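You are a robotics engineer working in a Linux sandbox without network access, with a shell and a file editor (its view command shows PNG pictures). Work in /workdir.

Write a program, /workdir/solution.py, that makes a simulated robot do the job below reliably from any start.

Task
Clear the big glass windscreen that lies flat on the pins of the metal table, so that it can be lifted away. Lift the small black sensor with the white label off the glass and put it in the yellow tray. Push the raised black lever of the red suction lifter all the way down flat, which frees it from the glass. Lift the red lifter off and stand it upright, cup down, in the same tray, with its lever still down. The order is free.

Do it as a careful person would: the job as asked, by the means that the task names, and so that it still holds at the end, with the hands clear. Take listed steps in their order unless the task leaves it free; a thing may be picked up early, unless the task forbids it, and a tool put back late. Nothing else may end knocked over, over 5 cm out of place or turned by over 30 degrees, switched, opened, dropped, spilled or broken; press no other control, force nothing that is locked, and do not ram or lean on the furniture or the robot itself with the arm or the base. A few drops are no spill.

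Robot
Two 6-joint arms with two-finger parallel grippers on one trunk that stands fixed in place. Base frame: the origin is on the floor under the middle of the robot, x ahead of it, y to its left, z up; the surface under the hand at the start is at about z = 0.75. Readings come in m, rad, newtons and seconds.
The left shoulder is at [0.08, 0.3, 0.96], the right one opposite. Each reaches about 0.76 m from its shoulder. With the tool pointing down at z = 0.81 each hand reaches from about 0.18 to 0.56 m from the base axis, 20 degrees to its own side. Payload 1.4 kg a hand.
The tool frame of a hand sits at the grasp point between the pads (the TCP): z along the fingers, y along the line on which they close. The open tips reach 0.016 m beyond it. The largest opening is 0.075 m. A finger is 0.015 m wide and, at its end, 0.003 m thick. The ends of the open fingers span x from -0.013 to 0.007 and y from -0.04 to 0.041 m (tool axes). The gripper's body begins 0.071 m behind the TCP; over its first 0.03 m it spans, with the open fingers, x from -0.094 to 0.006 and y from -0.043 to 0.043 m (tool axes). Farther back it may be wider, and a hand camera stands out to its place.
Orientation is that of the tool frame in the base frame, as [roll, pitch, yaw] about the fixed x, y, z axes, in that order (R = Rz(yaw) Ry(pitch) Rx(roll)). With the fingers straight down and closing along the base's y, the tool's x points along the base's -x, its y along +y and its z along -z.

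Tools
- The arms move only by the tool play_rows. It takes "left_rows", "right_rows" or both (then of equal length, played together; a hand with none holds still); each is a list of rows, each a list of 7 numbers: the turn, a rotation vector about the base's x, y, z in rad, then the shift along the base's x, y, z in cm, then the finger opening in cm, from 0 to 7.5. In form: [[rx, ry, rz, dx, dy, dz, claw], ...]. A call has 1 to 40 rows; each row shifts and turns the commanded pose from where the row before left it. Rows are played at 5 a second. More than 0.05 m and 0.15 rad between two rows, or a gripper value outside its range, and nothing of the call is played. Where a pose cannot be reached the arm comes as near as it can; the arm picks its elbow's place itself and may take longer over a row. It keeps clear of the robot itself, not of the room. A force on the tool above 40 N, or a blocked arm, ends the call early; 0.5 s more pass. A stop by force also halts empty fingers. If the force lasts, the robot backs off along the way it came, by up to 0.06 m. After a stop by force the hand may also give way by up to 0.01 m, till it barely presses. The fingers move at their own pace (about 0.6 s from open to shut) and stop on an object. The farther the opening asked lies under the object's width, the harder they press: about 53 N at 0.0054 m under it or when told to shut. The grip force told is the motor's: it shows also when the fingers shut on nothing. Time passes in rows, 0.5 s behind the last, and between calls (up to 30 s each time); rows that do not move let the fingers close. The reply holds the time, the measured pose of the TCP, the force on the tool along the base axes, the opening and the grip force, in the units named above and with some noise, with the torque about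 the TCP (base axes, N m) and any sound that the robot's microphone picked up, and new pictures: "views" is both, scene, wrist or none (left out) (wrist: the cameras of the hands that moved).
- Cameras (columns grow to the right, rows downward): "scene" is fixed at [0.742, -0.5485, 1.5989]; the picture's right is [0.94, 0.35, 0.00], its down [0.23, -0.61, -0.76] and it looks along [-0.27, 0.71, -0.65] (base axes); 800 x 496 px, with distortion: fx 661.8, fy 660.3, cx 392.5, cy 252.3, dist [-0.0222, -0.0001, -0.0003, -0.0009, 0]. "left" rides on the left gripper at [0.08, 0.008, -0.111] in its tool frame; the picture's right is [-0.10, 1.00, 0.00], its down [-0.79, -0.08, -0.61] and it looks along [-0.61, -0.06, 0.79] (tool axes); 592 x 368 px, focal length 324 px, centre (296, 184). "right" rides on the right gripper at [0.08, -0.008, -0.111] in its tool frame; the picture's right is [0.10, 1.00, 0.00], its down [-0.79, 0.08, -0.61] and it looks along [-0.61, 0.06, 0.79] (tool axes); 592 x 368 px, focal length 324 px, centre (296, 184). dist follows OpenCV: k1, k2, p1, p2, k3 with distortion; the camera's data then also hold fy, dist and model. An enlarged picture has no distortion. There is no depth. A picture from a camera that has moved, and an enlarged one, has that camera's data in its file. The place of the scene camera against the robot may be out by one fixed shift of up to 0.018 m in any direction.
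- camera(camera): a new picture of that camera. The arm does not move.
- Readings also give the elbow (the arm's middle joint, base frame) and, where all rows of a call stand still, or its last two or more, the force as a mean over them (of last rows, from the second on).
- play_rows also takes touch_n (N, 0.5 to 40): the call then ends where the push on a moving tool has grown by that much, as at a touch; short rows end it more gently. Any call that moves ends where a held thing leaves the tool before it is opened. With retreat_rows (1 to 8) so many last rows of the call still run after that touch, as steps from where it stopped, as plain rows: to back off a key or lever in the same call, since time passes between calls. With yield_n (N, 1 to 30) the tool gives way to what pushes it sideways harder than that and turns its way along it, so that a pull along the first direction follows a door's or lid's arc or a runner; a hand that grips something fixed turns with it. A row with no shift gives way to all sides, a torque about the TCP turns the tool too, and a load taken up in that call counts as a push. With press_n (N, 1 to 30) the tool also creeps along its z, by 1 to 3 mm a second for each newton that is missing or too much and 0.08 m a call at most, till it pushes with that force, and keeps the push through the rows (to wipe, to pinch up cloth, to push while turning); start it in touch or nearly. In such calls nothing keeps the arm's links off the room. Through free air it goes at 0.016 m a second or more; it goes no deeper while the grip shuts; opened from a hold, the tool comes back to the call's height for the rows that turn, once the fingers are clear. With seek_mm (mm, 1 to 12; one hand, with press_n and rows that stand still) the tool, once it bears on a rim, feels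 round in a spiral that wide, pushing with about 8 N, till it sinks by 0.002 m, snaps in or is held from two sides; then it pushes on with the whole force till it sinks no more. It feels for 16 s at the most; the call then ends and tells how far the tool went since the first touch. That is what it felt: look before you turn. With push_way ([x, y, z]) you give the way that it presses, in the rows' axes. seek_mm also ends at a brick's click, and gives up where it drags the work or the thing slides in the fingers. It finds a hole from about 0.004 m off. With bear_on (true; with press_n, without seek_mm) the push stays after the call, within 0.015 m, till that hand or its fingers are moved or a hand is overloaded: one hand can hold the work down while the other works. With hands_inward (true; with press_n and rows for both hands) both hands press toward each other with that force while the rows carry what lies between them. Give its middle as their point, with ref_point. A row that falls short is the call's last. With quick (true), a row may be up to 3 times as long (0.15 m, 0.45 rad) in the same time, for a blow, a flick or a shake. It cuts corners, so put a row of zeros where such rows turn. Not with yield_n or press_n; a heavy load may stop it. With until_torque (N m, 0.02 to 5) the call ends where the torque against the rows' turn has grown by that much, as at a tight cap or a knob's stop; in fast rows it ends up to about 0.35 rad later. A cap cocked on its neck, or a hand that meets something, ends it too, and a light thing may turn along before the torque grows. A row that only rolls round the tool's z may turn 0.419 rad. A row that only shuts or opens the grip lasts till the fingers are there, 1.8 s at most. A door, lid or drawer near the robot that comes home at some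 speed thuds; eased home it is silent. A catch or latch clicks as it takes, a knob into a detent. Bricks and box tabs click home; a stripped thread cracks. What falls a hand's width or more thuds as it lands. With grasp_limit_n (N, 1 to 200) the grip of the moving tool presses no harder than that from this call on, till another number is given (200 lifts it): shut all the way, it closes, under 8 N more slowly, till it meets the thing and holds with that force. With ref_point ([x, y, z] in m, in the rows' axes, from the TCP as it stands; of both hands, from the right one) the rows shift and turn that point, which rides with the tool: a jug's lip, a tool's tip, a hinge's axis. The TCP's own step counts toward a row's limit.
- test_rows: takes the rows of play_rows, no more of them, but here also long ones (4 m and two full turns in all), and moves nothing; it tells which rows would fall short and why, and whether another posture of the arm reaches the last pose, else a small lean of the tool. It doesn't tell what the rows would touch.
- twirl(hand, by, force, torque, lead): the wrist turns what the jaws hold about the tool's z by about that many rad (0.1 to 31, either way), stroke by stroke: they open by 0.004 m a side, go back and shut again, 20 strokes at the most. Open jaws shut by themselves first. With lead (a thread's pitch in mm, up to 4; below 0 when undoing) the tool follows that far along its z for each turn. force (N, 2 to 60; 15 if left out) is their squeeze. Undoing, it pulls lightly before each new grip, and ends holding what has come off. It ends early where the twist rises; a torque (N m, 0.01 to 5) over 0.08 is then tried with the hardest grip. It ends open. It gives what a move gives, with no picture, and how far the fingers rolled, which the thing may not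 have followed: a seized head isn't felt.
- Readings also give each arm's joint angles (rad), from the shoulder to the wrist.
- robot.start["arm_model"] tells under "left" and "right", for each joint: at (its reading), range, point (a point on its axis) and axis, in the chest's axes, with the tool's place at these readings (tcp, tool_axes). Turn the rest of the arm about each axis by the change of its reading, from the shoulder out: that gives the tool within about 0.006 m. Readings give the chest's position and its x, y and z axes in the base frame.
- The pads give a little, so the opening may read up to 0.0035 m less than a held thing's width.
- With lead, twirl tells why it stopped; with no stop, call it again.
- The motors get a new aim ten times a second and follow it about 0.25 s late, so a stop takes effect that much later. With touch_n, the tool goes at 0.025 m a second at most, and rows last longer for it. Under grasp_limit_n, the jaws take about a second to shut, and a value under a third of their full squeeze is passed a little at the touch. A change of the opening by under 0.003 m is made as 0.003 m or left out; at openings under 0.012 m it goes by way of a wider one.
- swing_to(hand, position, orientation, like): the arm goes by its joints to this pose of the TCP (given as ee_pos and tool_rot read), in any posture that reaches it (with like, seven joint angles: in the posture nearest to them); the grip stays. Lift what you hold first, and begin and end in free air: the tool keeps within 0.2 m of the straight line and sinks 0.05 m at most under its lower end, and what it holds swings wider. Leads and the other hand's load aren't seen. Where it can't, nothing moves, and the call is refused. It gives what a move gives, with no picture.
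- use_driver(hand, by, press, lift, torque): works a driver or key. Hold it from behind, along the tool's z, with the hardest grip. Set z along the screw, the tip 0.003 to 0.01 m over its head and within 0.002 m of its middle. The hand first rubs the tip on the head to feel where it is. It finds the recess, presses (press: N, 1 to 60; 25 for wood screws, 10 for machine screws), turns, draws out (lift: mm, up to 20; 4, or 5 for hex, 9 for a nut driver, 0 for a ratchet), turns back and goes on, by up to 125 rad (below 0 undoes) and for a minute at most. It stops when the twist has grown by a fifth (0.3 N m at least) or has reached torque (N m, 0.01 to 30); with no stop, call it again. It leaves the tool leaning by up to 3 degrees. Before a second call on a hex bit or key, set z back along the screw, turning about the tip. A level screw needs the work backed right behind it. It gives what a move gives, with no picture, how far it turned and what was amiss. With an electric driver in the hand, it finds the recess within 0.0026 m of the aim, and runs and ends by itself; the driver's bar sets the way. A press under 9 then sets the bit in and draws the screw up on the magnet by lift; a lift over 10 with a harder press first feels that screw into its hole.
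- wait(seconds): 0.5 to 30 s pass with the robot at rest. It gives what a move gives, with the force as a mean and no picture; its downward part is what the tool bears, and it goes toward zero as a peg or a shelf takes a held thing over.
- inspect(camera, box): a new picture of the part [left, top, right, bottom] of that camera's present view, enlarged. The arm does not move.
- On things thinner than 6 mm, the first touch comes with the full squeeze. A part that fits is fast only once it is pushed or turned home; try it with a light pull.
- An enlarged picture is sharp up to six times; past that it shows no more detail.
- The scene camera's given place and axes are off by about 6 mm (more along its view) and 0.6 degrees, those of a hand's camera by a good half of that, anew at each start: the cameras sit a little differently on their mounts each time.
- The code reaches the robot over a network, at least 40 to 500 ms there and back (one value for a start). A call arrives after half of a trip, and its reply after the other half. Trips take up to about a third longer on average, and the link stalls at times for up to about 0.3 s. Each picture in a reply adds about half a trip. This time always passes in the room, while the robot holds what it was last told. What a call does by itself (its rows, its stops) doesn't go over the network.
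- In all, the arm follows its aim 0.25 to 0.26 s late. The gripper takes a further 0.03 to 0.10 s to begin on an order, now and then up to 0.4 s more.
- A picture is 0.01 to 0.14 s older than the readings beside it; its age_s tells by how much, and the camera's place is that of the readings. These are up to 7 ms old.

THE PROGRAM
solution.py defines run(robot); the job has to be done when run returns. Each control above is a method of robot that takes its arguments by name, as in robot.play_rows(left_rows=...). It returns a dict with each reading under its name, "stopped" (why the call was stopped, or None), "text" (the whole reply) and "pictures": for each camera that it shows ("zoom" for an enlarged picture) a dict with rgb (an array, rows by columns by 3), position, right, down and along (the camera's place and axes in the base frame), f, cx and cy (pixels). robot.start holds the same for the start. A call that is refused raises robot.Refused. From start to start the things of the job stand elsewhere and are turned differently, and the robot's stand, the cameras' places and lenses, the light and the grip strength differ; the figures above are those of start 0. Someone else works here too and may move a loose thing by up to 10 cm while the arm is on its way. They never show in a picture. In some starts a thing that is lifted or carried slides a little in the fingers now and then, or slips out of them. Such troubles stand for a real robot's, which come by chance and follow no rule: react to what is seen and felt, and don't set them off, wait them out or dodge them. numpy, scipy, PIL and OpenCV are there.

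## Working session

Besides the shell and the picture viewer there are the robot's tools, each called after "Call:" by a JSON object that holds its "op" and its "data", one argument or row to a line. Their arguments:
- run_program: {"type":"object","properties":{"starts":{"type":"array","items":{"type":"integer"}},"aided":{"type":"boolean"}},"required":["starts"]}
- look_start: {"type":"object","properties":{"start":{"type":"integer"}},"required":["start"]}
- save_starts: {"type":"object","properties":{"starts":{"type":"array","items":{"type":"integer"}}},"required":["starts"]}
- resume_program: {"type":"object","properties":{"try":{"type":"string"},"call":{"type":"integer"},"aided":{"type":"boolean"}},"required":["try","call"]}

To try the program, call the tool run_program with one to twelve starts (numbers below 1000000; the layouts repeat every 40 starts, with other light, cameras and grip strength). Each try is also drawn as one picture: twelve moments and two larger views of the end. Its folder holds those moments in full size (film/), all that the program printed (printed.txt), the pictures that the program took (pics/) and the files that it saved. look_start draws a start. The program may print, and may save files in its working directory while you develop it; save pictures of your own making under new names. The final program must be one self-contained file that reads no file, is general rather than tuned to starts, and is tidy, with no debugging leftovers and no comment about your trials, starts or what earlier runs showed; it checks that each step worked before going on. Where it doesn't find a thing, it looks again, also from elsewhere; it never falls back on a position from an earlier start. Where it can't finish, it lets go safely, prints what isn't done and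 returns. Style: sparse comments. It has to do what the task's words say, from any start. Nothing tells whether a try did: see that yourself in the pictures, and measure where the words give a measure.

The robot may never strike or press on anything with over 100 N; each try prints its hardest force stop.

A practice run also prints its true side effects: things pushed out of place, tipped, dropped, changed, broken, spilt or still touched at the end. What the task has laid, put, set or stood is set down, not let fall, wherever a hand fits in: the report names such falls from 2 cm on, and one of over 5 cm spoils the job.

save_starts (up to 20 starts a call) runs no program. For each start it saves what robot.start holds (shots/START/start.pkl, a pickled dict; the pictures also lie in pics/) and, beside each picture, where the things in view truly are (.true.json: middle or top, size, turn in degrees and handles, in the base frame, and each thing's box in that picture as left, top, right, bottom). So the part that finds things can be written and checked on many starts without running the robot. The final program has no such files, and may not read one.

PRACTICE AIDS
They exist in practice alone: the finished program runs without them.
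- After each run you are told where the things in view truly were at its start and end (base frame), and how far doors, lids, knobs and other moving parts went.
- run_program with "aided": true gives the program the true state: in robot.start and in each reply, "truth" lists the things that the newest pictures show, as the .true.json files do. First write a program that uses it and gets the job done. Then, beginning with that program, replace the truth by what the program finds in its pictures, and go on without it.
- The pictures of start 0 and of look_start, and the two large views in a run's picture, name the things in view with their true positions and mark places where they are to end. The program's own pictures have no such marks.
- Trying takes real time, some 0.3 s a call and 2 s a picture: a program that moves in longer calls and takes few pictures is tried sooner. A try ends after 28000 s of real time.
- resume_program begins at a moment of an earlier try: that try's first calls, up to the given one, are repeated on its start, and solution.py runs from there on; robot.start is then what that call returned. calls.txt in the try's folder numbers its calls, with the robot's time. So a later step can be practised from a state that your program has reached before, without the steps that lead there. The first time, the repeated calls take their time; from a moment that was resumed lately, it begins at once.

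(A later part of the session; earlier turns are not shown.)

```bash
cd /workdir && cat dev/src/3_belief.py; cat dev/debug.py; ls runs | tail -30
```

```text
# ---------------------------------------------------------------- what is known of the robot and the things

SIDES = ('left', 'right')
HAND_WEIGHT, HAND_MIDDLE = 11.0, (-0.044, 0, -0.105)
FLEX = np.array([0, 0, 0, 0.014, 0.024, 0])
UNSEEN = np.array([0.5 * DEG, 0.5 * DEG, 0.4, 0.06, 0.06, 0.001])
ASKEW, ADRIFT = 7 * DEG, np.array([0.3, 0.3, 0.4, 0.06, 0.06, 0.03])


def merit(fit):
    return fit.quality * fit.extent


class Belief:
    """A Kalman filter over the errors of the arms and cameras and the poses of the things."""

    def __init__(self, start):
        arm = np.r_[np.array([1, 1.2, 1.6, 4.5, 2.2, 2.6]) * DEG, [0.03] * 3, [0.45 * DEG] * 3, [0.0035] * 3]
        spreads = dict(left=arm, right=arm, scene=np.r_[[0.6 * DEG] * 3, [0.014] * 3],
                       station=UNSEEN, lifter=UNSEEN, sensor=UNSEEN, tray=UNSEEN)
        ends = np.cumsum([len(s) for s in spreads.values()])
        self.part = {name: slice(end - len(s), end) for (name, s), end in zip(spreads.items(), ends)}
        self.x = np.zeros(ends[-1])
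        self.P = np.diag(np.concatenate(list(spreads.values())) ** 2)
        self.anchor, self.base, self.mount, self.last_view = {}, {}, {}, {}
        for side in SIDES:
            q = self.last_view[side] = joint_angles(start, side)
            self.base[side] = arm_base(start, side)
            read = forward(self.base[side], q)[-1]
            self.mount[side] = inverse(read) @ given_pose(start['pictures'][side])
            self.absorb(lambda x: (position(self.frames(side, q, x=x)[-1]) - position(read)) / 0.005)
            self.absorb_fingertips(side, start)

    def droop(self, side, q, load):
        frames = forward(self.base[side], q)
        return FLEX * (HAND_WEIGHT * leverage(frames, HAND_MIDDLE) + load * leverage(frames, (0, 0, 0)))

    def frames(self, side, q, load=0.0, x=None):
        """Where the links truly are at the readings q."""
        error = (self.x if x is None else x)[..., self.part[side]]
        base = shift(*np.moveaxis(error[..., 6:9], -1, 0)) @ self.base[side]
        return forward(base, q + error[..., :6] + self.droop(side, q, load))

    def readings(self, side, T, load=0.0):
        """The joint readings at which the tool truly has the pose T."""
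        error = self.x[self.part[side]]
        q = backward(shift(*error[6:9]) @ self.base[side], T)
        too_far = q[..., 2:3] < 0.05
        return np.where(too_far, -9, q - error[:6] - self.droop(side, q - error[:6], load))

    def camera(self, side, x=None):
        """A hand's camera in its tool frame."""
        return self.mount[side] @ twist((self.x if x is None else x)[..., self.part[side]][..., 9:])

    def scene_view(self, picture):
        return View(picture, lambda x: given_pose(picture) @ twist(x[..., self.part['scene']]))

    def hand_view(self, side, picture, q, load, free):
        joints = np.arange(6) + self.part[side].start
        self.P[joints, joints] += (0.12 * DEG) ** 2 * min(1, np.abs(q - self.last_view[side]).max())
        self.last_view[side] = q
        return View(picture, lambda x: self.frames(side, q, load, x)[-1] @ self.camera(side, x), free)

    def pose(self, name, x=None):
        v = (self.x if x is None else x)[..., self.part[name]]
        return placed(twist(v) @ self.anchor[name], position(self.anchor[name]) + v[..., 3:])

    def put(self, name, T, spread=UNSEEN):
        part = self.part[name]
        self.anchor[name], self.x[part] = T, 0
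        self.P[part, :] = self.P[:, part] = 0
        self.P[part, part] = np.diag(spread ** 2)

    def copy(self, name, to):
        new, old = self.part[to], self.part[name]
        self.anchor[to], self.x[new] = self.anchor[name], self.x[old]
        self.P[new, :] = self.P[old, :]
        self.P[:, new] = self.P[:, old]

    def linear(self, function, x):
        values = function(np.vstack([x, x + 1e-5 * np.eye(len(x))]))
        return values[0], (values[1:] - values[0]).T / 1e-5

    def absorb(self, residual, gate=np.inf):
        """Takes in a measurement whose residuals have unit variance, unless it is too surprising."""
        x = self.x
        for _ in range(3):
            value, H = self.linear(residual, x)
            value = value + H @ (self.x - x)
            weight = inverse(H @ self.P @ H.T + np.eye(len(value)))
            x = self.x - self.P @ H.T @ weight @ value
        if value @ weight @ value > gate:
            return False
        self.x, self.P = x, self.P - self.P @ H.T @ weight @ H @ self.P
        return True

    def absorb_fingertips(self, side, reply):
        view, half = View(reply['pictures'][side], None), reply[side + '_gripper_width'] / 2 + 0.0015
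        tips, seen = np.array([[0.0055, -half, 0.0155], [0.0055, half, 0.0155]]), fingertips(view.rgb, side)
        self.absorb(lambda x: (view.pixels(apply(inverse(self.camera(side, x)), tips)) - seen).reshape(len(x), 4), 25)

    # ------------------------------------------------------------ supports

    def station(self):
        """The frame of the fixture: under the lifter's first place, x leading across the glass."""
        T = self.pose('station')
        return shift(*position(T)[:2]) @ turn(Z, heading(T))

    def ground(self, support, x, y):
        if 'station' not in self.anchor:
            return np.where(np.hypot(x, y) > 0.35, LIFTER_SEAT, np.nan)
        across, along, _ = np.moveaxis(apply(inverse(self.station()), np.stack([x, y, 0 * x], -1)), -1, 0)
        if support == 'glass':
            return np.where((across > GLASS_EDGE - 0.02) & (across < 0.3) & (np.abs(along + 0.1) < 0.45),
                            glass_height(along), np.nan)
        return np.where((across > -0.48) & (across < 0) & (np.abs(along) < 0.5), TABLE_TOP, np.nan)

    def over_tray(self, T):
        return 'tray' in self.anchor and (np.abs(position(inverse(self.pose('tray')) @ T)[:2]) < TRAY_HALF - 0.02).all()

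    def support(self, name):
        if name not in self.anchor:
            return None
        T = self.pose(name)
        return 'glass' if T[Z, 3] > 0.88 else 'tray' if name != 'tray' and self.over_tray(T) else 'table'

    def stowed(self, name):
        return self.support(name) == 'tray' and tilt(self.pose(name)) < ASKEW

    def resting(self, thing, support, x, y, yaw):
        if support != 'glass':
            return shift(x, y, TABLE_TOP + TRAY_FLOOR * (thing is not TRAY and self.over_tray(shift(x, y)))) @ turn(Z, yaw)
        station = self.station() if 'station' in self.anchor else shift(x, y) @ turn(Z, yaw)
        across, along, _ = position(inverse(station) @ shift(x, y))
        slope = (glass_height(along + 0.001) - glass_height(along)) / 0.001
        return station @ shift(across, along, glass_height(along)) @ turn(X, slope) @ turn(Z, yaw - heading(station))

    # ------------------------------------------------------------ sightings

    def fit(self, thing, view, T):
        """Fits the thing in the view, starting from its resting pose T."""
        seen = inverse(view.pose(self.x)) @ T
        _, H = self.linear(lambda x: untwist(inverse(seen) @ inverse(view.pose(x)) @ T), self.x)
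        weights = inverse(np.linalg.cholesky(H @ self.P @ H.T + np.diag((UNSEEN * [2, 2, 1, 1, 1, 3]) ** 2)))
        return thing.fit(view, seen, lambda P: weights @ untwist(inverse(seen) @ P)) if seen[Z, 3] > 0.03 else Fit()

    def candidates(self, thing, view):
        """Resting poses, anywhere, at which the view may show the thing."""
        for support in ('table',) if thing is TRAY else ('glass', 'table') if thing.name in self.anchor else ('glass',):
            for x, y, yaw in search(thing, view, view.pose(self.x), lambda x, y: self.ground(support, x, y)):
                if thing.two_way:
                    expected = heading(self.pose(thing.name)) if thing.name in self.anchor else np.arctan2(y, x)
                    yaw += np.pi * np.round((expected - yaw) / np.pi)
                yield from (self.resting(thing, support, x, y, yaw) @ other for other in thing.lookalikes)

    def sight(self, thing, view, roam=True):
        """Takes in where the view shows the thing: at its last place or, with roam, anywhere. Returns whether it does."""
        fit = self.fit(thing, view, self.pose(thing.name)) if thing.name in self.anchor else Fit()
        if roam and merit(fit) < 0.8:
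            best = max((self.fit(thing, view, T) for T in self.candidates(thing, view)), key=merit, default=fit)
            fit = best if merit(best) > max(0.7, merit(fit) + 0.1) else fit
        if fit.quality < 0.55 or fit.extent < 0.2:
            return False
        Q, U = np.linalg.qr(fit.jacobian)
        floor = np.diag(np.r_[[0.3 * DEG] * 3, [0.0005 + 0.002 * fit.pose[Z, 3]] * 3] ** 2)
        whiten = inverse(np.linalg.cholesky(np.eye(6) + U @ floor @ U.T))

        def residual(x):
            return (untwist(inverse(view.pose(x) @ fit.pose) @ self.pose(thing.name, x)) @ U.T + Q.T @ fit.left) @ whiten.T

        if thing.name in self.anchor and self.absorb(residual, gate=30):
            return True
        if not roam or merit(fit) < 0.7:
            return False
        T = view.pose(self.x) @ fit.pose
        rest = self.resting(thing, 'glass' if T[Z, 3] > 0.88 else 'table', *position(T)[:2], heading(T))
        contents = {name: inverse(self.pose('tray')) @ self.pose(name) for name in BODIES
                    if thing is TRAY and self.support(name) == 'tray'}
        self.put(thing.name, *((rest, UNSEEN) if tilt(inverse(rest) @ T) < ASKEW else (T, ADRIFT)))
        self.absorb(residual)
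        for name, relative in contents.items():
            self.put(name, self.pose('tray') @ relative)
        if 'station' not in self.anchor and thing is LIFTER:
            self.copy('lifter', 'station')
        return True

    def hold(self, picture, side, hold):
        """The hold on the lifter, as the hand's camera shows it."""
        view, spread, fits = View(picture, None), np.r_[np.array([3, 8, 3]) * DEG, 0.008, 0.012, 0.008], []
        for slid in (0, -0.015, 0.015, -0.03, 0.03):
            expected = inverse(shift(y=slid) @ hold @ self.camera(side))
            fits.append(LIFTER.fit(view, expected, lambda P: untwist(inverse(expected) @ P) / spread))
            if merit(fits[-1]) > 0.9:
                break
        best = max(fits, key=merit)
        return inverse(self.camera(side) @ best.pose) if merit(best) > 0.5 else hold


# ================= development harness
import pickle, time, traceback
np.set_printoptions(precision=1, suppress=True, linewidth=200)
LOG, EVENTS, TRUTH, NOW = [], [], {}, {'n': 0, 't': 0}
def ev(*a):
    EVENTS.append('%3d %5.1f ' % (NOW['n'], NOW['t']) + ' '.join(map(str, a)))
class Spy:
    def __init__(s, robot): s.robot, s.start, s.Refused = robot, robot.start, robot.Refused; s.take(robot.start)
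    def take(s, r):
        NOW['t'] = r.get('time_s', NOW['t'])
        for t in r.get('truth') or []: TRUTH[t['name']] = {**TRUTH.get(t['name'], {}), **t}
    def __getattr__(s, name):
        def call(**k):
            r = getattr(s.robot, name)(**k); NOW['n'] += 1; s.take(r)
            j = NOW.get('job')
            LOG.append(dict(n=NOW['n'], name=name, reply=r, args=k, arms=j and {a.side: dict(load=a.load, held=a.held, hold=a.hold, goal=a.goal.copy(), aim=a.aim.copy(), trim=a.trim.copy()) for a in j.arms}))
            if 'heard' in r['text']: ev('   ', [x for x in r['text'].split('\n') if 'heard' in x])
            if r.get('stopped'): ev('   STOP', r['stopped'])
            return r
        return call
def true_pose(name):
    t = TRUTH.get({'lifter': 'suction lifter', 'tray': 'kit tray', 'sensor': 'rain sensor'}[name])
    if not t or 'centre' not in t: return None
    c = np.array(t['centre']); yaw = t['yaw'] + (90 if name == 'lifter' else 0)
    return c, yaw, t.get('tilt')
def err(b, name):
    t = true_pose(name)
    if t is None or name not in b.anchor: return ''
    T = b.pose(name) @ shift(z={'lifter': 0.0485, 'tray': 0.0175, 'sensor': 0.011}[name]); m = 360 if name == 'sensor' else 180
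    return 'err ' + str(np.r_[1000 * (position(T) - t[0]), (heading(T) / DEG - t[1] + m / 2) % m - m / 2].round().astype(int))
def wrap(cls, name, after):
    f = getattr(cls, name)
    def g(s, *a, **k):
        r = f(s, *a, **k); after(s, r, *a, **k); return r
    setattr(cls, name, g)
def lean_of(T): return np.degrees(np.arccos(-T[2, 2]))
wrap(Belief, 'fit', lambda s, r, *a: NOW.setdefault('q', []).append('%.2f/%.1f' % (r.quality, r.extent)))
_sight = Belief.sight
def sight(s, thing, view, roam=True):
    rel = lambda: position(inverse(view.pose(s.x)) @ s.pose(thing.name)) if thing.name in s.anchor else np.full(3, np.nan)
    NOW['q'] = []; a = rel(); anchor = s.anchor.get(thing.name); r = _sight(s, thing, view, roam); b = rel()
    ev('    sight', thing.name, 'scene' if view.f > 450 else 'hand', 'ok' if r else 'MISS', 'NEW' * (s.anchor.get(thing.name) is not anchor), ' '.join(NOW['q'][:4]), 'd', 1000 * (b - a), 'range %.2f' % np.linalg.norm(b), err(s, thing.name)); return r
Belief.sight = sight
_hold = Belief.hold
def hold(s, view, side, h):
    r = _hold(s, view, side, h); v = untwist(h @ inverse(r)); ev('    hold', 'MISS' * (r is h), v[:3] / DEG, v[3:] * 1000); return r
Belief.hold = hold
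_lever = lever_angle
def lever_angle(*a):
    r = _lever(*a); ev('    lever seen %.0f' % (r / DEG), 'true', TRUTH.get('red lifter lever', {}).get('now')); return r
def state(a): return 'miss %s lean %.0f q %s' % ((1000 * a.miss()).round().astype(int), lean_of(a.tool()), np.array2string(a.q, precision=2))
wrap(Job, 'travel', lambda s, r, a, q: ev('  travel', a.side, state(a), held_err(a), things()))
wrap(Arm, 'settle', lambda a, r, *x, **k: ev('  settle', (1000 * a.miss()).round().astype(int), 'trim', a.trim / DEG))
def in_tray(name):
    t, y = true_pose(name), true_pose('tray')
    if not t or not y or t[0][2] > 0.9: return ''
    return ' tray' + str((1000 * position(inverse(shift(*y[0]) @ turn(Z, y[1] * DEG)) @ shift(*t[0]))[:2]).round().astype(int))
def held_err(a):
    if not a.held or not true_pose(a.held): return ''
    return 'HELD' + str((1000 * (position(a.tool() @ inverse(a.hold) @ shift(z={'lifter': 0.0485, 'sensor': 0.011}[a.held])) - true_pose(a.held)[0])).round().astype(int))
def things(): return ' '.join('%s %s y%.0f t%s%s' % (n[0], (1000 * t[0]).round().astype(int), t[1], t[2], in_tray(n)) for n in ('sensor', 'lifter') for t in [true_pose(n)] if t)
wrap(Arm, 'slide', lambda a, r, *x, **k: ev('  slide', (1000 * a.miss()).round().astype(int), (1000 * position(a.tool())).round().astype(int), held_err(a), things(), TRUTH.get('red lifter lever', {}).get('now', '')))
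wrap(Arm, 'grip', lambda a, r, c: ev('  grip', c, a.width, things()))
def announce(name):
    f = getattr(Job, name)
    def g(s, *a, **k):
        p = a[0] if a and isinstance(a[0], Plan) else None
        ev(name.upper(), *(['cost %.1f' % p.cost, p.arm and 'lean %.0f' % lean_of(p.stages[1])] if p else [x.name for x in a if hasattr(x, 'name')]))
        try: return f(s, *a, **k)
        except Setback as e: ev('SETBACK in', name, e); raise
    setattr(Job, name, g)
for _n in ('fetch_sensor', 'drag_sensor', 'place_sensor', 'push_lever', 'fetch_lifter', 'place_lifter', 'approach', 'look', 'find'): announce(_n)
def planned(s, r, plan, thing):
    if plan.arm.held:
        T = inverse(s.belief.pose('tray')) @ r[1] @ inverse(plan.arm.hold)
        ev('  spot', (1000 * position(T)).round().astype(int), 'yaw %.0f tilt %.0f' % (heading(T) / DEG, tilt(T) / DEG), 'tray', err(s.belief, 'tray'))
wrap(Job, 'approach', planned)
def run(robot):
    t0 = time.process_time()
    try:
        job = NOW['job'] = Job(Spy(robot)); job.run()
    except Exception:
        print(traceback.format_exc()[-900:]); ev(traceback.format_exc())
    b = NOW['job'].belief
    for s in SIDES: ev(s, b.x[b.part[s]][:6] / DEG, b.x[b.part[s]][6:9] * 1000, b.x[b.part[s]][9:12] / DEG, b.x[b.part[s]][12:] * 1000)
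    print('calls', NOW['n'], 'time', NOW['t'], 'cpu %.0f' % (time.process_time() - t0))
    open('events.txt', 'w').write('\n'.join(EVENTS) + '\n'); pickle.dump([robot.start] + LOG, open('log.pkl', 'wb'))
006_start0
006_start5
007_start0
007_start21
008_start0
009_start0
010_start0
011_start0
012_start0
013_start0
014_start5
015_start5
016_start1
016_start3
016_start6
016_start9
017_start1
018_start1
018_start41
018_start5
019_start0
019_start10
019_start13
019_start16
019_start27
019_start34
019_start35
019_start39
020_start0
020_start34
```

```bash
cd /workdir && grep -v "lever seen\|settle" runs/019_start27/events.txt | sed 's/ l \[.*//; s/  */ /g' | cut -c1-150 | tail -150 | head -90
```

```text
257 665.0 slide [-1 1 0] [ 288 -119 790] HELD[-4 -2 1] s [ 296 -115 779] y121 t13 tray[292 70]
258 667.1 slide [ 0 -1 4] [ 289 -121 779] HELD[-4 -1 2] s [ 297 -117 767] y121 t13 tray[293 72]
259 668.6 grip 0.05700000000000001 0.0573 s [ 299 -116 761] y121 t0 tray[291 73]
260 671.3 slide [-1 0 0] [ 289 -120 829] s [ 299 -116 761] y121 t0 tray[291 73]
260 671.3 LOOK sensor
261 675.0 travel left miss [ 0 -2 -3] lean 8 q [-0.9 0.98 0.81 1.23 0.12 -0.89] s [ 299 -116 761] y121 t0 tray[291 73]
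262 675.0 sight sensor hand ok 0.98/1.0 d [ 0.4 3.8 -1.7] range 0.18 err [-7 -2 1 0]
262 675.0 FETCH_SENSOR
262 675.0 LOOK sensor
263 678.8 travel left miss [-1 -2 -3] lean 2 q [-0.95 0.96 0.83 1.35 0.02 -1.48] s [ 299 -116 761] y121 t0 tray[291 73]
264 678.8 sight sensor hand ok 1.03/1.0 d [-0.2 -0.3 0.1] range 0.19 err [-6 -3 1 0]
264 678.8 APPROACH cost 3.2 lean 1
265 681.1 grip 0.075 0.075 s [ 299 -116 761] y121 t0 tray[291 73]
266 682.8 travel left miss [ 1 -1 -4] lean 1 q [-0.96 0.95 0.84 1.35 0.07 -1.48] s [ 299 -116 761] y121 t0 tray[291 73]
267 682.8 sight sensor hand ok 1.04/1.0 d [-0. -0. 0.2] range 0.20 err [-6 -3 1 0]
268 684.6 slide [ 1 -2 0] [ 289 -124 820] s [ 299 -116 761] y121 t0 tray[291 73]
272 691.8 slide [ 0 -2 4] [ 287 -125 775] s [ 299 -116 761] y121 t0 tray[291 73]
276 697.9 grip 0 0.045 s [ 300 -118 761] y121 t0 tray[293 75]
277 700.0 slide [-1 2 -8] [ 287 -120 802] HELD[-5 -2 1] s [ 297 -114 793] y122 t2 tray[290 70]
277 700.0 PLACE_SENSOR
277 700.0 APPROACH cost 2.9 lean 1
279 717.0 travel left miss [-2 0 -4] lean 1 q [-0.69 0.24 1.96 0.94 0.08 1.55] HELD[-4 -1 -5] s [300 142 821] y-37 t0 tray[ 57 -35]
280 717.0 sight tray hand ok 1.00/0.6 0.05/0.0 d [-0.3 -1.2 -0. ] range 0.19 err [-3 1 0 0]
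281 718.9 slide [-4 2 -5] [299 149 823] HELD[-5 0 -4] s [299 144 819] y-37 t0 tray[ 56 -37]
283 721.9 spot [-58 33 4] yaw -102 tilt 0 tray err [-3 1 0 0]
284 724.6 slide [ 1 -2 22] [304 145 808] HELD[-5 -1 -5] s [304 140 805] y-36 t1 tray[ 57 -31]
285 726.9 slide [0 2 0] [303 149 829] HELD[-4 -1 -4] s [303 144 824] y-36 t0 tray[ 55 -34]
285 726.9 SETBACK in place_sensor the sensor met something on its way down
285 726.9 PLACE_SENSOR
285 726.9 APPROACH cost 0.2 lean 15
287 743.5 travel left miss [ 5 -1 2] lean 15 q [-0.86 0.98 0.78 1.41 0.32 -1.37] HELD[-7 -5 1] s [ 306 -114 824] y121 t14 tray[287 78]
288 743.5 sight tray hand MISS 0.58/0.3 0.06/0.1 d [0. 0. 0.] range 0.40 err [-4 1 0 0]
289 743.5 sight tray scene ok 1.00/1.0 d [-0.2 0.1 1. ] range 1.48 err [-4 1 0 0]
290 745.7 slide [ 5 -1 2] [ 295 -121 835] HELD[-7 -4 1] s [ 306 -114 824] y121 t14 tray[287 78]
293 750.2 spot [-297 -73 4] yaw 55 tilt 14 tray err [-4 1 0 0]
294 752.7 slide [ 2 -1 2] [ 291 -121 792] HELD[-7 -3 1] s [ 302 -116 781] y121 t14 tray[291 75]
299 760.7 slide [ 1 -1 5] [ 291 -121 780] HELD[-6 -4 1] s [ 301 -115 769] y121 t14 tray[290 73]
300 762.4 grip 0.05700000000000001 0.057 s [ 301 -116 761] y121 t0 tray[291 74]
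301 765.1 slide [ 2 -1 4] [ 291 -121 832] s [ 301 -116 761] y121 t0 tray[291 74]
301 765.1 LOOK sensor
302 768.1 travel left miss [ 2 -5 -1] lean 10 q [-0.85 1.05 0.67 1.38 0.23 -1.04] s [ 301 -116 761] y121 t0 tray[291 74]
303 768.1 sight sensor hand ok 1.02/1.0 d [1.7 4.1 0.2] range 0.20 err [-6 -2 0 0]
303 768.1 FETCH_SENSOR
303 768.1 LOOK sensor
304 772.2 travel left miss [ 2 -4 -3] lean 1 q [-0.93 0.94 0.85 1.33 0.07 -1.48] s [ 301 -116 761] y121 t0 tray[291 74]
305 772.2 sight sensor hand ok 1.02/1.0 d [-0.8 -0.7 -0.6] range 0.20 err [-6 -2 0 0]
305 772.2 APPROACH cost 3.4 lean 0
306 774.6 grip 0.075 0.075 s [ 301 -116 761] y121 t0 tray[291 74]
307 776.3 travel left miss [ 1 -3 1] lean 0 q [-0.95 0.95 0.82 1.36 0.07 -1.47] s [ 301 -116 761] y121 t0 tray[291 74]
308 776.3 sight sensor hand ok 1.04/1.0 d [ 0.3 -0.7 0.2] range 0.20 err [-6 -2 0 0]
309 778.1 slide [ 2 -3 1] [ 292 -125 821] s [ 301 -116 761] y121 t0 tray[291 74]
313 785.3 slide [ 0 -3 4] [ 290 -125 774] s [ 301 -116 761] y121 t0 tray[291 74]
315 788.5 grip 0 0.045 s [ 302 -117 761] y121 t0 tray[292 75]
316 790.5 slide [-1 4 -6] [ 288 -118 804] HELD[-5 -2 1] s [ 299 -112 794] y121 t2 tray[288 70]
316 790.5 PLACE_SENSOR
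316 790.5 APPROACH cost 2.9 lean 1
318 807.6 travel left miss [-5 0 -4] lean 1 q [-0.69 0.23 1.97 0.93 0.09 1.56] HELD[-4 0 -4] s [297 142 820] y-37 t1 tray[ 59 -39]
319 807.6 sight tray hand ok 1.00/0.6 0.06/0.0 d [-0.4 -1.2 -0.6] range 0.19 err [-4 1 0 0]
320 809.5 slide [-5 2 -5] [298 149 824] HELD[-5 -1 -4] s [298 145 820] y-37 t1 tray[ 56 -39]
322 812.5 spot [-58 33 4] yaw -102 tilt 0 tray err [-4 1 0 0]
323 815.2 slide [ 1 -3 23] [304 145 809] HELD[-5 -2 -6] s [305 141 806] y-36 t1 tray[ 56 -31]
324 817.5 slide [-1 4 -1] [302 151 828] HELD[-6 -2 -4] s [304 147 824] y-36 t1 tray[ 51 -35]
324 817.5 SETBACK in place_sensor the sensor met something on its way down
324 817.5 PLACE_SENSOR
324 817.5 APPROACH cost 0.2 lean 15
326 834.1 travel left miss [4 0 2] lean 14 q [-0.86 0.98 0.77 1.42 0.32 -1.36] HELD[-9 -5 1] s [ 307 -113 824] y121 t14 tray[286 78]
327 834.1 sight tray hand MISS 0.56/0.3 0.03/0.1 d [0. 0. 0.] range 0.40 err [-4 1 0 0]
328 834.1 sight tray scene ok 1.00/1.0 d [ 0.1 -0. -0.3] range 1.48 err [-4 1 0 0]
329 836.4 slide [4 1 1] [ 294 -119 834] HELD[-8 -4 0] s [ 306 -113 824] y121 t14 tray[286 77]
332 841.0 spot [-297 -73 4] yaw 55 tilt 14 tray err [-4 1 0 0]
333 843.5 slide [ 0 -2 4] [ 290 -122 794] HELD[-9 -4 0] s [ 303 -116 784] y121 t14 tray[290 76]
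335 847.1 slide [ 1 -1 3] [ 290 -121 778] HELD[-8 -5 0] s [ 302 -114 768] y121 t14 tray[289 74]
336 848.8 grip 0.05700000000000001 0.057 s [ 303 -113 761] y121 t0 tray[287 74]
337 851.5 slide [ 2 1 -2] [ 291 -120 826] s [ 303 -113 761] y121 t0 tray[287 74]
337 851.5 LOOK sensor
338 853.8 travel left miss [ 1 -4 -4] lean 10 q [-0.81 0.97 0.85 1.35 0.24 -1.5 ] s [ 303 -113 761] y121 t0 tray[287 74]
339 853.8 sight sensor hand ok 0.98/1.0 d [0.1 6.2 1.5] range 0.19 err [-6 -3 0 -1]
339 853.8 FETCH_SENSOR
339 853.8 LOOK sensor
340 861.5 travel left miss [ 2 -4 -6] lean 7 q [-1.1 0.9 0.93 1.31 0.18 1.54] s [ 303 -113 761] y121 t0 tray[287 74]
341 861.5 sight sensor hand ok 1.02/1.0 d [1.2 0.8 1.8] range 0.19 err [-7 -4 0 -1]
341 861.5 APPROACH cost 3.4 lean 0
342 863.9 grip 0.075 0.075 s [ 303 -113 761] y121 t0 tray[287 74]
343 865.9 travel left miss [ 0 -2 -2] lean 0 q [-1.11 0.95 0.83 1.35 0.07 1.54] s [ 303 -113 761] y121 t0 tray[287 74]
344 865.9 sight sensor hand ok 1.03/1.0 d [-0.2 0.5 0.5] range 0.20 err [-7 -4 0 -1]
345 867.7 slide [ 1 -2 -2] [ 303 -116 818] s [ 303 -113 761] y121 t0 tray[287 74]
350 876.3 slide [ 0 -3 6] [ 302 -116 776] s [ 303 -113 761] y121 t0 tray[287 74]
352 879.5 grip 0 0.045 s [ 304 -114 761] y121 t0 tray[288 76]
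353 881.6 slide [ 0 3 -5] [ 302 -111 805] HELD[-6 -3 2] s [ 302 -111 794] y121 t1 tray[286 73]
353 881.6 PLACE_SENSOR
```

```bash
cd /workdir && grep -v "lever seen\|settle" runs/019_start27/events.txt | sed 's/  */ /g' | cut -c1-200 | sed -n '/PLACE_LIFTER/,$p' | head -70; ls runs/019_start27 runs/019_start27/film; cat dev/pics.py
```

```text
 38 117.9 PLACE_LIFTER
 38 117.9 APPROACH cost 0.7 lean 70
 40 130.8 travel left miss [ 0 -1 1] lean 69 q [-0.77 0.58 1.63 1.18 -1.15 -0.26] HELD[-3 -3 -3] s [767 1 980] y-5 t4 l [374 198 861] y57 t1 tray[-25 9]
 41 130.8 hold [-0.2 0.2 0.1] [-0.9 -1. 1.6]
 41 130.8 sight tray hand MISS 0.90/0.0 d [0. 0. 0.] range 0.22 err [ 0 -3 0 0]
 42 130.8 sight tray scene ok 1.00/0.9 d [-1.3 -0.6 2.3] range 1.48 err [-1 -2 0 0]
 43 133.1 slide [ 0 -1 -1] [370 200 891] HELD[-4 -3 -2] s [767 1 980] y-5 t4 l [375 198 857] y57 t1 tray[-26 10] -0.0
 44 134.6 spot [26 -6 4] yaw -8 tilt 0 tray err [-1 -2 0 0]
 45 137.1 slide [ 0 -1 1] [370 200 851] HELD[-3 -3 -2] s [767 1 980] y-5 t4 l [374 199 817] y57 t1 tray[-26 9] -0.0
 46 139.2 slide [ 1 -2 3] [371 200 838] HELD[-4 -3 -2] s [767 1 980] y-5 t4 l [375 199 804] y57 t2 tray[-27 10] -0.0
 49 143.8 grip 0.048 0.048 s [767 1 980] y-5 t4 l [375 200 802] y57 t0 tray[-27 9]
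 50 147.9 slide [1 0 0] [344 169 853] s [767 1 980] y-5 t4 l [375 200 802] y57 t0 tray[-27 9] -0.0
 50 147.9 LOOK lifter
 51 151.9 travel left miss [ 1 -1 0] lean 66 q [-0.88 0.73 1.46 1.37 -1.07 -0.15] s [767 1 980] y-5 t4 l [375 200 802] y57 t0 tray[-27 9]
 52 151.9 sight lifter hand ok 0.99/1.0 d [-1.3 -0.6 1.8] range 0.25 err [-2 -1 0 0]
 52 151.9 sight sensor hand MISS -2.84/1.0 d [0. 0. 0.] range 0.55 err [ 5 -2 0 0]
 52 151.9 FETCH_SENSOR
 52 151.9 LOOK sensor
 54 170.6 travel left miss [0 1 1] lean 87 q [-0.44 1.12 0.45 0.04 0.29 1.76] s [767 1 980] y-5 t4 l [375 200 802] y57 t0 tray[-27 9]
 55 170.6 sight sensor hand ok 1.06/1.0 d [ 0.3 2.8 -1.1] range 0.18 err [ 4 -1 0 0]
 55 170.6 APPROACH cost 8.3 lean 72
 56 173.8 grip 0 0.0 s [767 1 980] y-5 t4 l [375 200 802] y57 t0 tray[-27 9]
 57 176.7 travel left miss [1 0 1] lean 72 q [-0.4 1.16 0.28 0.42 0.21 1.58] s [767 1 980] y-5 t4 l [375 200 802] y57 t0 tray[-27 9]
 58 176.7 sight sensor hand ok 1.01/1.0 d [2.5 0.8 0.3] range 0.18 err [ 4 -1 0 0]
 59 178.6 slide [ 1 0 -3] [ 751 16 1019] s [767 1 980] y-5 t4 l [375 200 802] y57 t0 tray[-27 9] -0.0
 60 180.1 DRAG_SENSOR
 61 183.0 slide [ 1 -1 3] [ 751 15 1000] s [767 1 980] y-5 t4 l [375 200 802] y57 t0 tray[-27 9] -0.0
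 62 184.7 slide [ 1 -1 1] [751 15 998] s [768 1 980] y-5 t4 l [375 200 802] y57 t0 tray[-27 9] -0.0
 63 187.6 slide [ 1 -2 1] [740 19 998] s [757 6 980] y-5 t4 l [375 200 802] y57 t0 tray[-27 9] -0.0
 64 189.2 slide [ 0 -1 3] [ 740 19 1000] s [757 6 980] y-5 t4 l [375 200 802] y57 t0 tray[-27 9] -0.0
 65 191.3 slide [-1 -1 1] [ 739 19 1028] s [757 6 980] y-5 t4 l [375 200 802] y57 t0 tray[-27 9] -0.0
 65 191.3 LOOK sensor
 66 193.6 travel left miss [ 0 0 -1] lean 84 q [-0.44 1.06 0.4 0.2 0.17 1.59] s [757 6 980] y-5 t4 l [375 200 802] y57 t0 tray[-27 9]
 67 193.6 sight sensor hand ok 1.06/1.0 d [-2. 2. 1.3] range 0.20 err [ 1 -3 -1 0]
 67 193.6 FETCH_SENSOR
 67 193.6 LOOK sensor
 69 207.4 travel left miss [0 0 2] lean 81 q [-0.39 1.01 0.48 0.22 -0.11 -1.68] s [757 6 980] y-5 t4 l [375 200 802] y57 t0 tray[-27 9]
 70 207.4 sight sensor hand ok 1.05/1.0 d [0.7 5.7 5.2] range 0.22 err [ 0 -1 -1 0]
 70 207.4 APPROACH cost 7.6 lean 68
 71 211.9 travel left miss [0 0 4] lean 69 q [-0.34 1.09 0.37 0.46 -0. -1.6 ] s [757 6 980] y-5 t4 l [375 200 802] y57 t0 tray[-27 9]
 72 211.9 sight sensor hand ok 0.99/1.0 d [-0.9 0.2 0.2] range 0.18 err [ 0 -1 -1 -1]
 73 213.8 slide [ 0 -1 2] [ 735 10 1025] s [757 6 980] y-5 t4 l [375 200 802] y57 t0 tray[-27 9] -0.0
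 74 215.3 DRAG_SENSOR
 75 218.2 slide [2 0 3] [ 737 11 1001] s [757 6 980] y-5 t4 l [375 200 802] y57 t0 tray[-27 9] -0.0
 76 219.9 slide [2 0 0] [737 11 998] s [757 6 980] y-5 t4 l [375 200 802] y57 t0 tray[-27 9] -0.0
 77 225.6 slide [ 1 1 -1] [698 28 996] s [721 21 978] y-6 t4 l [375 200 802] y57 t0 tray[-27 9] -0.0
 78 227.3 slide [2 0 2] [698 28 999] s [721 21 978] y-6 t4 l [375 200 802] y57 t0 tray[-27 9] -0.0
 79 229.2 slide [ 1 1 -10] [ 698 28 1017] s [721 21 979] y-6 t4 l [375 200 802] y57 t0 tray[-27 9] -0.0
 79 229.2 LOOK sensor
 80 232.2 travel left miss [-1 -2 0] lean 72 q [-0.31 0.92 0.6 0.37 -0.12 -1.74] s [721 21 979] y-6 t4 l [375 200 802] y57 t0 tray[-27 9]
 81 232.2 sight sensor hand ok 1.01/1.0 d [ 2. -1.9 1. ] range 0.18 err [ 0 0 -1 0]
 81 232.2 FETCH_SENSOR
 81 232.2 LOOK sensor
 82 238.8 travel left miss [ 1 -1 0] lean 74 q [-0.36 0.98 0.48 0.38 -0.21 -1.66] s [721 21 979] y-6 t4 l [375 200 802] y57 t0 tray[-27 9]
 83 238.8 sight sensor hand ok 1.04/1.0 d [ 0.6 -0.7 -0.5] range 0.18 err [-1 -1 -1 -1]
 83 238.8 APPROACH cost 5.5 lean 68
 84 242.3 travel left miss [ 0 -1 1] lean 69 q [-0.37 1.08 0.41 0.45 -0.17 -1.63] s [721 21 979] y-6 t4 l [375 200 802] y57 t0 tray[-27 9]
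 85 242.3 sight sensor hand MISS 0.30/1.0 -1.07/1.0 -0.43/0.6 -0.62/1.0 d [0. 0. 0.] range 0.15 err [-1 -1 -1 -1]
 86 242.3 sight sensor scene ok 0.68/1.0 -0.79/1.0 -1.14/1.0 -0.05/1.0 d [ 1.4 -1.2 2.2] range 1.36 err [ 1 0 -1 -1]
 87 247.9 slide [ 0 -2 0] [ 738 16 1020] s [721 21 979] y-6 t4 l [375 200 802] y57 t0 tray[-27 9] -0.0
 87 247.9 DRAG_SENSOR
 88 250.6 slide [ 1 -2 7] [ 740 15 1001] s [723 21 979] y-7 t4 l [375 200 802] y57 t0 tray[-27 9] -0.0
 89 252.3 slide [ 1 -2 4] [740 15 999] s [723 21 978] y-7 t4 l [375 200 802] y57 t0 tray[-27 9] -0.0
 90 260.6 slide [ 0 1 -2] [648 57 992] s [630 61 976] y-6 t4 l [375 200 802] y57 t0 tray[-27 9] -0.0
 91 262.3 slide [1 0 1] [648 56 996] s [630 61 976] y-6 t4 l [375 200 802] y57 t0 tray[-27 9] -0.0
 92 264.1 slide [-1 0 -4] [ 647 57 1021] s [630 61 976] y-6 t4 l [375 200 802] y57 t0 tray[-27 9] -0.0
 92 264.1 LOOK sensor
 93 266.3 travel left miss [-1 -1 -5] lean 63 q [-0.34 0.56 1.08 0.4 -0.19 -1.61] s [630 61 976] y-6 t4 l [375 200 802] y57 t0 tray[-27 9]
 94 266.3 sight sensor hand ok 1.04/1.0 d [2.6 1.8 3.1] range 0.17 err [ 0 3 -1 -1]
 94 266.3 FETCH_SENSOR
runs/019_start27:
calls.txt
events.txt
film
film.png
log.pkl
pics
printed.txt
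solution.py

runs/019_start27/film:
00_0s.png
01_49s.png
02_98s.png
03_139s.png
04_207s.png
05_294s.png
06_430s.png
07_584s.png
08_735s.png
09_834s.png
10_908s.png
11_1005s.png
import pickle,sys
from PIL import Image,ImageDraw
L=pickle.load(open(f'runs/{sys.argv[1]}/log.pkl','rb')); ns=list(map(int,sys.argv[2:]))
ims=[(e['n'],p['rgb']) for e in L[1:] for p in e['reply'].get('pictures',{}).values() if not ns or e['n'] in ns]
c=3 if len(ims)>4 else 2; w,h=(533,331) if c==3 else (740,460)
M=Image.new('RGB',(w*c,h*((len(ims)+c-1)//c)))
for i,(n,r) in enumerate(ims):
    a=Image.fromarray(r).resize((w,h),Image.LANCZOS); ImageDraw.Draw(a).text((5,5),str(n),fill=(0,255,0),font_size=20); M.paste(a,(w*(i%c),h*(i//c)))
M.save('/tmp/p.png')
```

```bash
cd /workdir && grep -v "lever seen\|settle" runs/019_start27/events.txt | sed 's/  */ /g; s/ l \[.*//' | cut -c1-170 | sed -n '/^ *9[4-9] /,/^ *150 /p' | head -60; python3 dev/pics.py 019_start27 280 319
```

```text
 94 266.3 sight sensor hand ok 1.04/1.0 d [2.6 1.8 3.1] range 0.17 err [ 0 3 -1 -1]
 94 266.3 FETCH_SENSOR
 94 266.3 LOOK sensor
 95 270.2 travel left miss [-1 -1 1] lean 62 q [-0.32 0.71 0.79 0.55 0.06 -1.59] s [630 61 976] y-6 t4
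 96 270.2 sight sensor hand ok 1.04/1.0 d [0.4 0.1 0.4] range 0.19 err [ 0 3 -1 -1]
 96 270.2 APPROACH cost 3.5 lean 56
 97 272.5 grip 0.075 0.0745 s [630 61 976] y-6 t4
 98 278.9 travel left miss [ 0 -1 1] lean 56 q [-0.43 0.6 0.92 0.64 -0.16 -0.21] s [630 61 976] y-6 t4
 99 278.9 sight sensor hand ok NEW -0.72/1.0 0.70/1.0 -0.69/1.0 -0.17/1.0 d [-5.1 2.7 5.2] range 0.18 err [ 4 -3 1 -1]
100 282.7 slide [-1 1 -2] [ 609 62 1022] s [630 61 976] y-6 t4
103 288.4 slide [-1 0 2] [625 59 985] s [630 61 976] y-6 t4
105 291.6 grip 0 0.055 s [630 58 976] y-7 t4
106 293.9 slide [ 0 1 -4] [ 627 60 1019] HELD[6 0 1] s [ 629 58 1011] y-7 t4
106 293.9 PLACE_SENSOR
106 293.9 APPROACH cost 2.1 lean 32
107 302.9 travel left miss [ 0 -3 -1] lean 32 q [-0.74 0.35 1.79 1.09 -0.5 -1.66] HELD[ 1 2 -4] s [323 126 831] y54 t22 tray[62 -7]
108 302.9 sight tray hand ok 1.00/0.7 0.16/0.2 d [-1.4 -2.2 -4. ] range 0.23 err [-1 -1 0 0]
109 304.8 slide [ 0 0 -2] [320 126 836] HELD[ 2 5 -3] s [321 126 830] y54 t22 tray[62 -8]
110 306.3 spot [-60 8 13] yaw -12 tilt 22 tray err [-1 -1 0 0]
111 308.9 slide [ 4 1 22] [324 127 817] HELD[ 2 4 -5] s [325 127 813] y51 t19 tray[60 -5]
112 311.2 slide [-1 1 0] [319 127 838] HELD[ 3 5 -3] s [320 126 832] y53 t21 tray[63 -9]
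112 311.2 SETBACK in place_sensor the sensor met something on its way down
112 311.2 PLACE_SENSOR
112 311.2 APPROACH cost 0.2 lean 40
114 323.9 travel left miss [ 1 -2 1] lean 40 q [-0.9 0.69 1.31 1.1 0.77 1.57] HELD[-5 -6 2] s [263 -78 821] y-140 t15 tray[272 25]
115 323.9 sight tray hand MISS -1.00/1.0 d [0. 0. 0.] range 0.21 err [-1 -1 0 0]
116 323.9 sight tray scene ok 1.00/0.7 1.00/0.7 d [-0.7 0.1 0.9] range 1.48 err [-2 -1 0 0]
117 326.2 slide [ 1 -2 1] [263 -79 831] HELD[-5 -6 2] s [263 -78 821] y-140 t15 tray[272 25]
119 329.1 spot [-273 -25 3] yaw 155 tilt 16 tray err [-2 -1 0 0]
120 331.6 slide [-1 0 1] [261 -77 788] HELD[-4 -5 1] s [260 -76 778] y-140 t15 tray[271 22]
121 333.7 slide [ 0 -1 5] [261 -78 777] HELD[-5 -6 2] s [261 -77 767] y-140 t15 tray[272 23]
122 335.2 grip 0.067 0.067 s [259 -78 761] y-140 t0 tray[273 22]
123 337.9 slide [-1 0 -1] [261 -77 824] s [259 -78 761] y-140 t0 tray[273 22]
123 337.9 LOOK sensor
124 341.4 travel left miss [-1 -1 -1] lean 28 q [-1.04 0.58 1.49 0.77 0.48 1.46] s [259 -78 761] y-140 t0 tray[273 22]
125 341.4 sight sensor hand ok 0.51/1.0 1.06/1.0 -0.16/1.0 d [-0.3 4. -0.6] range 0.18 err [-4 -1 1 0]
125 341.4 FETCH_SENSOR
125 341.4 LOOK sensor
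127 355.5 travel left miss [-1 1 -1] lean 10 q [-0.98 0.63 1.39 1.14 -0.1 -1.35] s [259 -78 761] y-140 t0 tray[273 22]
128 355.5 sight sensor hand ok 0.91/1.0 d [-0. 3.1 2.5] range 0.19 err [-1 1 1 0]
128 355.5 APPROACH cost 2.8 lean 0
129 357.6 grip 0.075 0.075 s [259 -78 761] y-140 t0 tray[273 22]
130 363.3 travel left miss [-1 0 0] lean 0 q [-1.05 0.86 0.98 1.28 0.07 -0.16] s [259 -78 761] y-140 t0 tray[273 22]
131 363.3 sight sensor hand ok 1.04/1.0 d [-1.3 0.8 0.3] range 0.20 err [-1 0 1 0]
132 365.2 slide [-1 0 0] [256 -76 820] s [259 -78 761] y-140 t0 tray[273 22]
133 367.8 slide [-1 -1 1] [256 -77 771] s [259 -78 761] y-140 t0 tray[273 22]
134 369.9 grip 0 0.045 s [255 -81 761] y-141 t0 tray[278 19]
135 372.0 slide [-4 -1 -4] [252 -77 806] HELD[-1 2 2] s [254 -80 796] y-140 t1 tray[277 18]
135 372.0 PLACE_SENSOR
135 372.0 APPROACH cost 2.5 lean 1
136 380.7 travel left miss [-2 -2 0] lean 1 q [-0.73 0.28 1.89 0.97 0.09 1.31] HELD[-1 4 -5] s [298 129 825] y155 t1 tray[ 69 -31]
137 380.7 sight tray hand ok 1.00/0.5 0.43/0.4 d [-1.8 -4.4 -3.5] range 0.19 err [-1 -1 0 0]
138 382.7 slide [-2 -1 -2] [299 137 827] HELD[-1 0 -4] s [299 135 822] y155 t0 tray[ 64 -32]
140 385.6 spot [-62 31 4] yaw 90 tilt 0 tray err [-1 -1 0 0]
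141 388.3 slide [ 5 -2 22] [306 135 808] HELD[-2 -1 -5] s [307 134 805] y156 t2 tray[ 61 -24]
142 390.6 slide [4 2 1] [304 139 830] HELD[-2 0 -4] s [305 137 826] y156 t1 tray[ 59 -28]
142 390.6 SETBACK in place_sensor the sensor met something on its way down
142 390.6 PLACE_SENSOR
142 390.6 APPROACH cost 0.2 lean 15
144 406.1 travel left miss [2 0 1] lean 15 q [-0.91 0.89 0.96 1.31 0.33 -1.41] HELD[-6 -5 2] s [ 272 -113 822] y-59 t14 tray[300 48]
```

View /tmp/p.png

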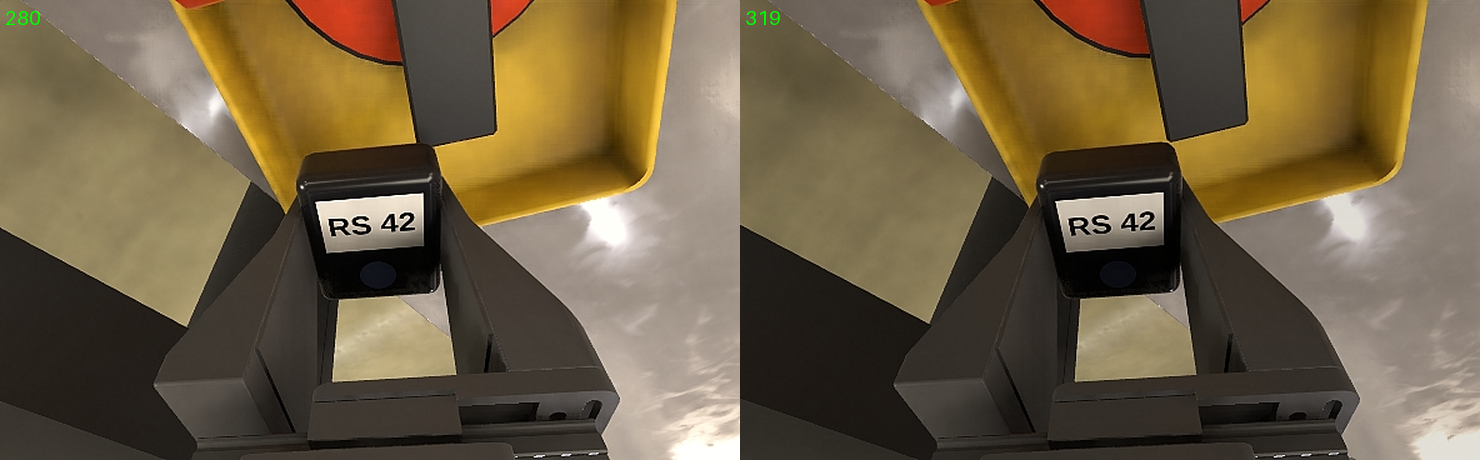

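```bash
cd /workdir && cat dev/stops.py; for r in 019_start35 019_start10 019_start16 019_start0; do echo == $r; sed -n '/FETCH_LIFTER/,$p' runs/$r/events.txt | grep "settle\|STOP\|grip\|travel" | sed 's/  */ /g; s/ s \[.*//' | cut -c1-150 | head -22; done
```

```text
exec(open('dev/lib.py').read())
np.set_printoptions(precision=2)
for run in sys.argv[1:]:
    L=pickle.load(open(f'runs/{run}/log.pkl','rb')); k=0
    for p,e in zip(L[1:],L[2:]):
        if e['reply'].get('stopped'):
            side=[s for s in SIDES if s+'_rows' in e['args']][0]; rows=np.array(e['args'][side+'_rows']); base=arm_base(L[0],side); a=e['arms'][side]
            q0=[joint_angles(x['reply'],side) for x in L[1:e['n']] if side+'_joint angles' in x['reply']][-1]; q1=joint_angles(e['reply'],side)
            n=int(e['reply']['stopped'].split()[3]); P=lambda q:position(forward(base,q)[-1])*1000
            print(run,e['n'],'row',n,'/',len(rows),'cmd',(rows[:n,3:6].sum(0)*10).round(),'rot',(rows[:n,:3].sum(0)/DEG).round(),'lag0',(P(a['aim'])-P(q0)).round(),'moved',(P(q1)-P(q0)).round(),'q',q1,'aim-q',(a['aim']-q0),'F',e['reply'][side+'_force']); k+=1
            if k>4: break
== 019_start35
 54 157.2 travel right miss [ 0 1 -1] lean 66 q [ 0.47 0.66 0.97 0.36 0.56 -1.62]
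 56 160.1 grip 0.048 0.0476
 57 163.5 travel right miss [ 1 -2 -3] lean 71 q [ 0.4 0.61 1.09 0.15 0.41 -1.26]
 61 170.1 settle [ 1 -2 -1] trim [-0. -0.2 -0.2 0.2 0. 0.1]
 63 175.6 settle [ 0 -1 1] trim [ 0. 0.2 -0.5 0.4 -0.3 -0.2]
 64 177.7 grip 0 0.0215
 67 184.8 settle [-1 -1 -1] trim [ 0. 0.2 -0.5 0.4 -0.3 -0.2]
 68 193.2 travel right miss [0 0 1] lean 67 q [ 0.69 0.89 1.14 -0.06 -0.61 -1.62] HELD[ 2 -1 3]
 71 198.1 STOP stopped in row 10 (right hand): the arm was blocked; the commanded pose is now the measured one
 73 202.1 STOP stopped in row 7 (right hand): the arm was blocked; the commanded pose is now the measured one
 75 206.1 STOP stopped in row 7 (right hand): the arm was blocked; the commanded pose is now the measured one
 77 210.2 STOP stopped in row 7 (right hand): the arm was blocked; the commanded pose is now the measured one
 79 214.3 STOP stopped in row 7 (right hand): the arm was blocked; the commanded pose is now the measured one
 81 217.8 travel right miss [-1 -1 -9] lean 71 q [ 0.69 0.9 1.26 -0.29 -0.58 -1.63] HELD[2 0 3]
 86 224.5 settle [1 0 0] trim [-0.1 -0.5 -0. -0.9 -0.1 0.2]
 89 230.8 settle [ 0 0 -1] trim [-0.2 0.3 -0.1 -0.9 -0. 0.1]
 93 238.4 grip 0.048 0.0484
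 95 244.6 travel right miss [-2 1 -3] lean 75 q [ 0.69 0.84 1.62 -0.66 -0.53 -1.76]
== 019_start10
 98 288.6 travel left miss [ 0 1 -2] lean 73 q [-0.53 0.49 1.19 0.16 -0.22 1.58]
100 291.1 grip 0.048 0.0476
101 293.8 travel left miss [2 1 0] lean 71 q [-0.52 0.51 1.26 0.1 -0.26 1.33]
104 297.0 settle [ 1 -1 -2] trim [-0.1 -0.4 0.2 0. -0.1 -0.1]
106 301.8 settle [ 0 -1 0] trim [-0.1 -0.1 0. 0.1 -0.1 0. ]
107 303.4 grip 0 0.0209
111 310.5 settle [ 1 0 -4] trim [-0. -0.6 -0.2 -0.1 -0.1 -0. ]
113 321.1 travel left miss [ 0 -1 5] lean 62 q [-1.22 0.59 1.57 0.14 -0.86 0.88] HELD[ 0 -1 2]
118 326.2 settle [-1 1 -1] trim [-0.1 0.2 -0.3 -0. -0.6 -0.1]
119 328.7 settle [ 0 -1 1] trim [-0.1 0.2 -0.3 -0. -0.6 -0.1]
123 336.1 grip 0.048 0.0478
125 341.1 travel left miss [ 1 3 -4] lean 56 q [-1.33 0.6 1.69 0.32 -0.89 0.76]
== 019_start16
 90 267.7 travel left miss [-2 -1 0] lean 65 q [-0.35 0.4 1.17 0.45 -0.09 1.65]
 92 270.3 grip 0.048 0.0479
 93 273.9 travel left miss [-1 -1 1] lean 70 q [-0.35 0.4 1.41 0.13 -0.18 1.34]
 96 277.6 settle [-1 1 0] trim [ 0.1 0.1 -0.1 -0. 0.1 0.1]
 98 282.2 settle [ 0 -1 0] trim [ 0.1 0.5 -0.9 0.5 0. 0.2]
 99 284.0 grip 0 0.0211
103 291.4 settle [ 0 0 -3] trim [ 0.1 -0. -1.1 0.3 0.1 0.1]
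105 302.6 travel left miss [ 1 -4 4] lean 63 q [-0.88 0.48 1.84 -0.14 -0.63 1.12] HELD[-2 -1 2]
110 308.3 settle [ 1 -1 1] trim [ 0.1 -0. -0.4 -0.3 0. 0.2]
111 310.9 settle [0 0 1] trim [ 0.1 -0. -0.4 -0.3 0. 0.2]
115 318.8 grip 0.048 0.0479
117 324.0 travel left miss [-2 0 -1] lean 67 q [-0.98 0.43 2.05 -0.36 -0.68 1.43]
== 019_start0
 24 73.7 travel left miss [ 0 -1 -2] lean 75 q [-0.28 0.45 1.24 0.04 -0.15 -1.77]
 26 75.8 grip 0.048 0.0475
 27 77.6 travel left miss [0 0 2] lean 71 q [-0.26 0.49 1.31 -0. -0.1 -1.75]
 29 79.1 settle [0 1 0] trim [-0. -0. -0. -0. 0. -0.]
 30 82.3 settle [0 1 1] trim [-0. -0. -0. -0. 0. -0.]
 31 83.8 grip 0 0.0209
 33 87.9 STOP stopped in row 6 (left hand): the arm was blocked; the commanded pose is now the measured one
 36 101.4 travel left miss [ 2 1 -2] lean 70 q [-0.3 0.37 2.19 -0.48 0.96 -1.08] HELD[-4 -1 1]
 40 104.6 settle [-1 -1 1] trim [-0.1 -0.3 0.1 -0.1 0. -0.1]
 42 108.8 settle [0 0 0] trim [-0.1 -0.2 -0. -0.1 0.1 0. ]
 46 115.0 grip 0.048 0.0478
 48 122.1 travel left miss [-1 -1 0] lean 70 q [-0.18 0.32 2.35 -0.58 0.95 -1.51]
 53 146.4 travel right miss [-2 -1 -4] lean 17 q [ 0.82 0.37 1.34 1.15 0.08 -0.18]
 56 157.7 travel right miss [ 0 0 -1] lean 92 q [ 0.25 0.84 1.06 -0.33 -0.47 -1.75]
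 59 177.3 travel right miss [-1 -2 -2] lean 70 q [ 0.24 0.62 0.57 0.78 -0.12 1.75]
 61 185.1 travel right miss [ 0 -1 0] lean 73 q [ 0.27 0.83 0.4 0.7 -0.13 1.32]
 64 198.8 travel right miss [ 0 0 -5] lean 83 q [ 0.31 0.57 0.95 0.23 0.02 -1.28]
 67 213.6 travel right miss [ 1 -1 -5] lean 67 q [0.36 0.81 0.45 0.79 0.09 1.7 ]
 69 223.2 travel right miss [-2 0 1] lean 78 q [ 0.41 0.87 0.58 0.4 -0. -1.56]
 71 232.7 travel right miss [ 1 -1 -3] lean 86 q [ 0.35 0.74 0.69 0.27 -0.13 1.61]
 73 238.8 travel right miss [ 1 0 -1] lean 63 q [0.33 0.69 0.49 0.92 0.08 1.43]
 76 253.2 travel right miss [ 0 -1 0] lean 63 q [ 0.42 0.78 0.73 0.67 0.51 -1.6 ]
```

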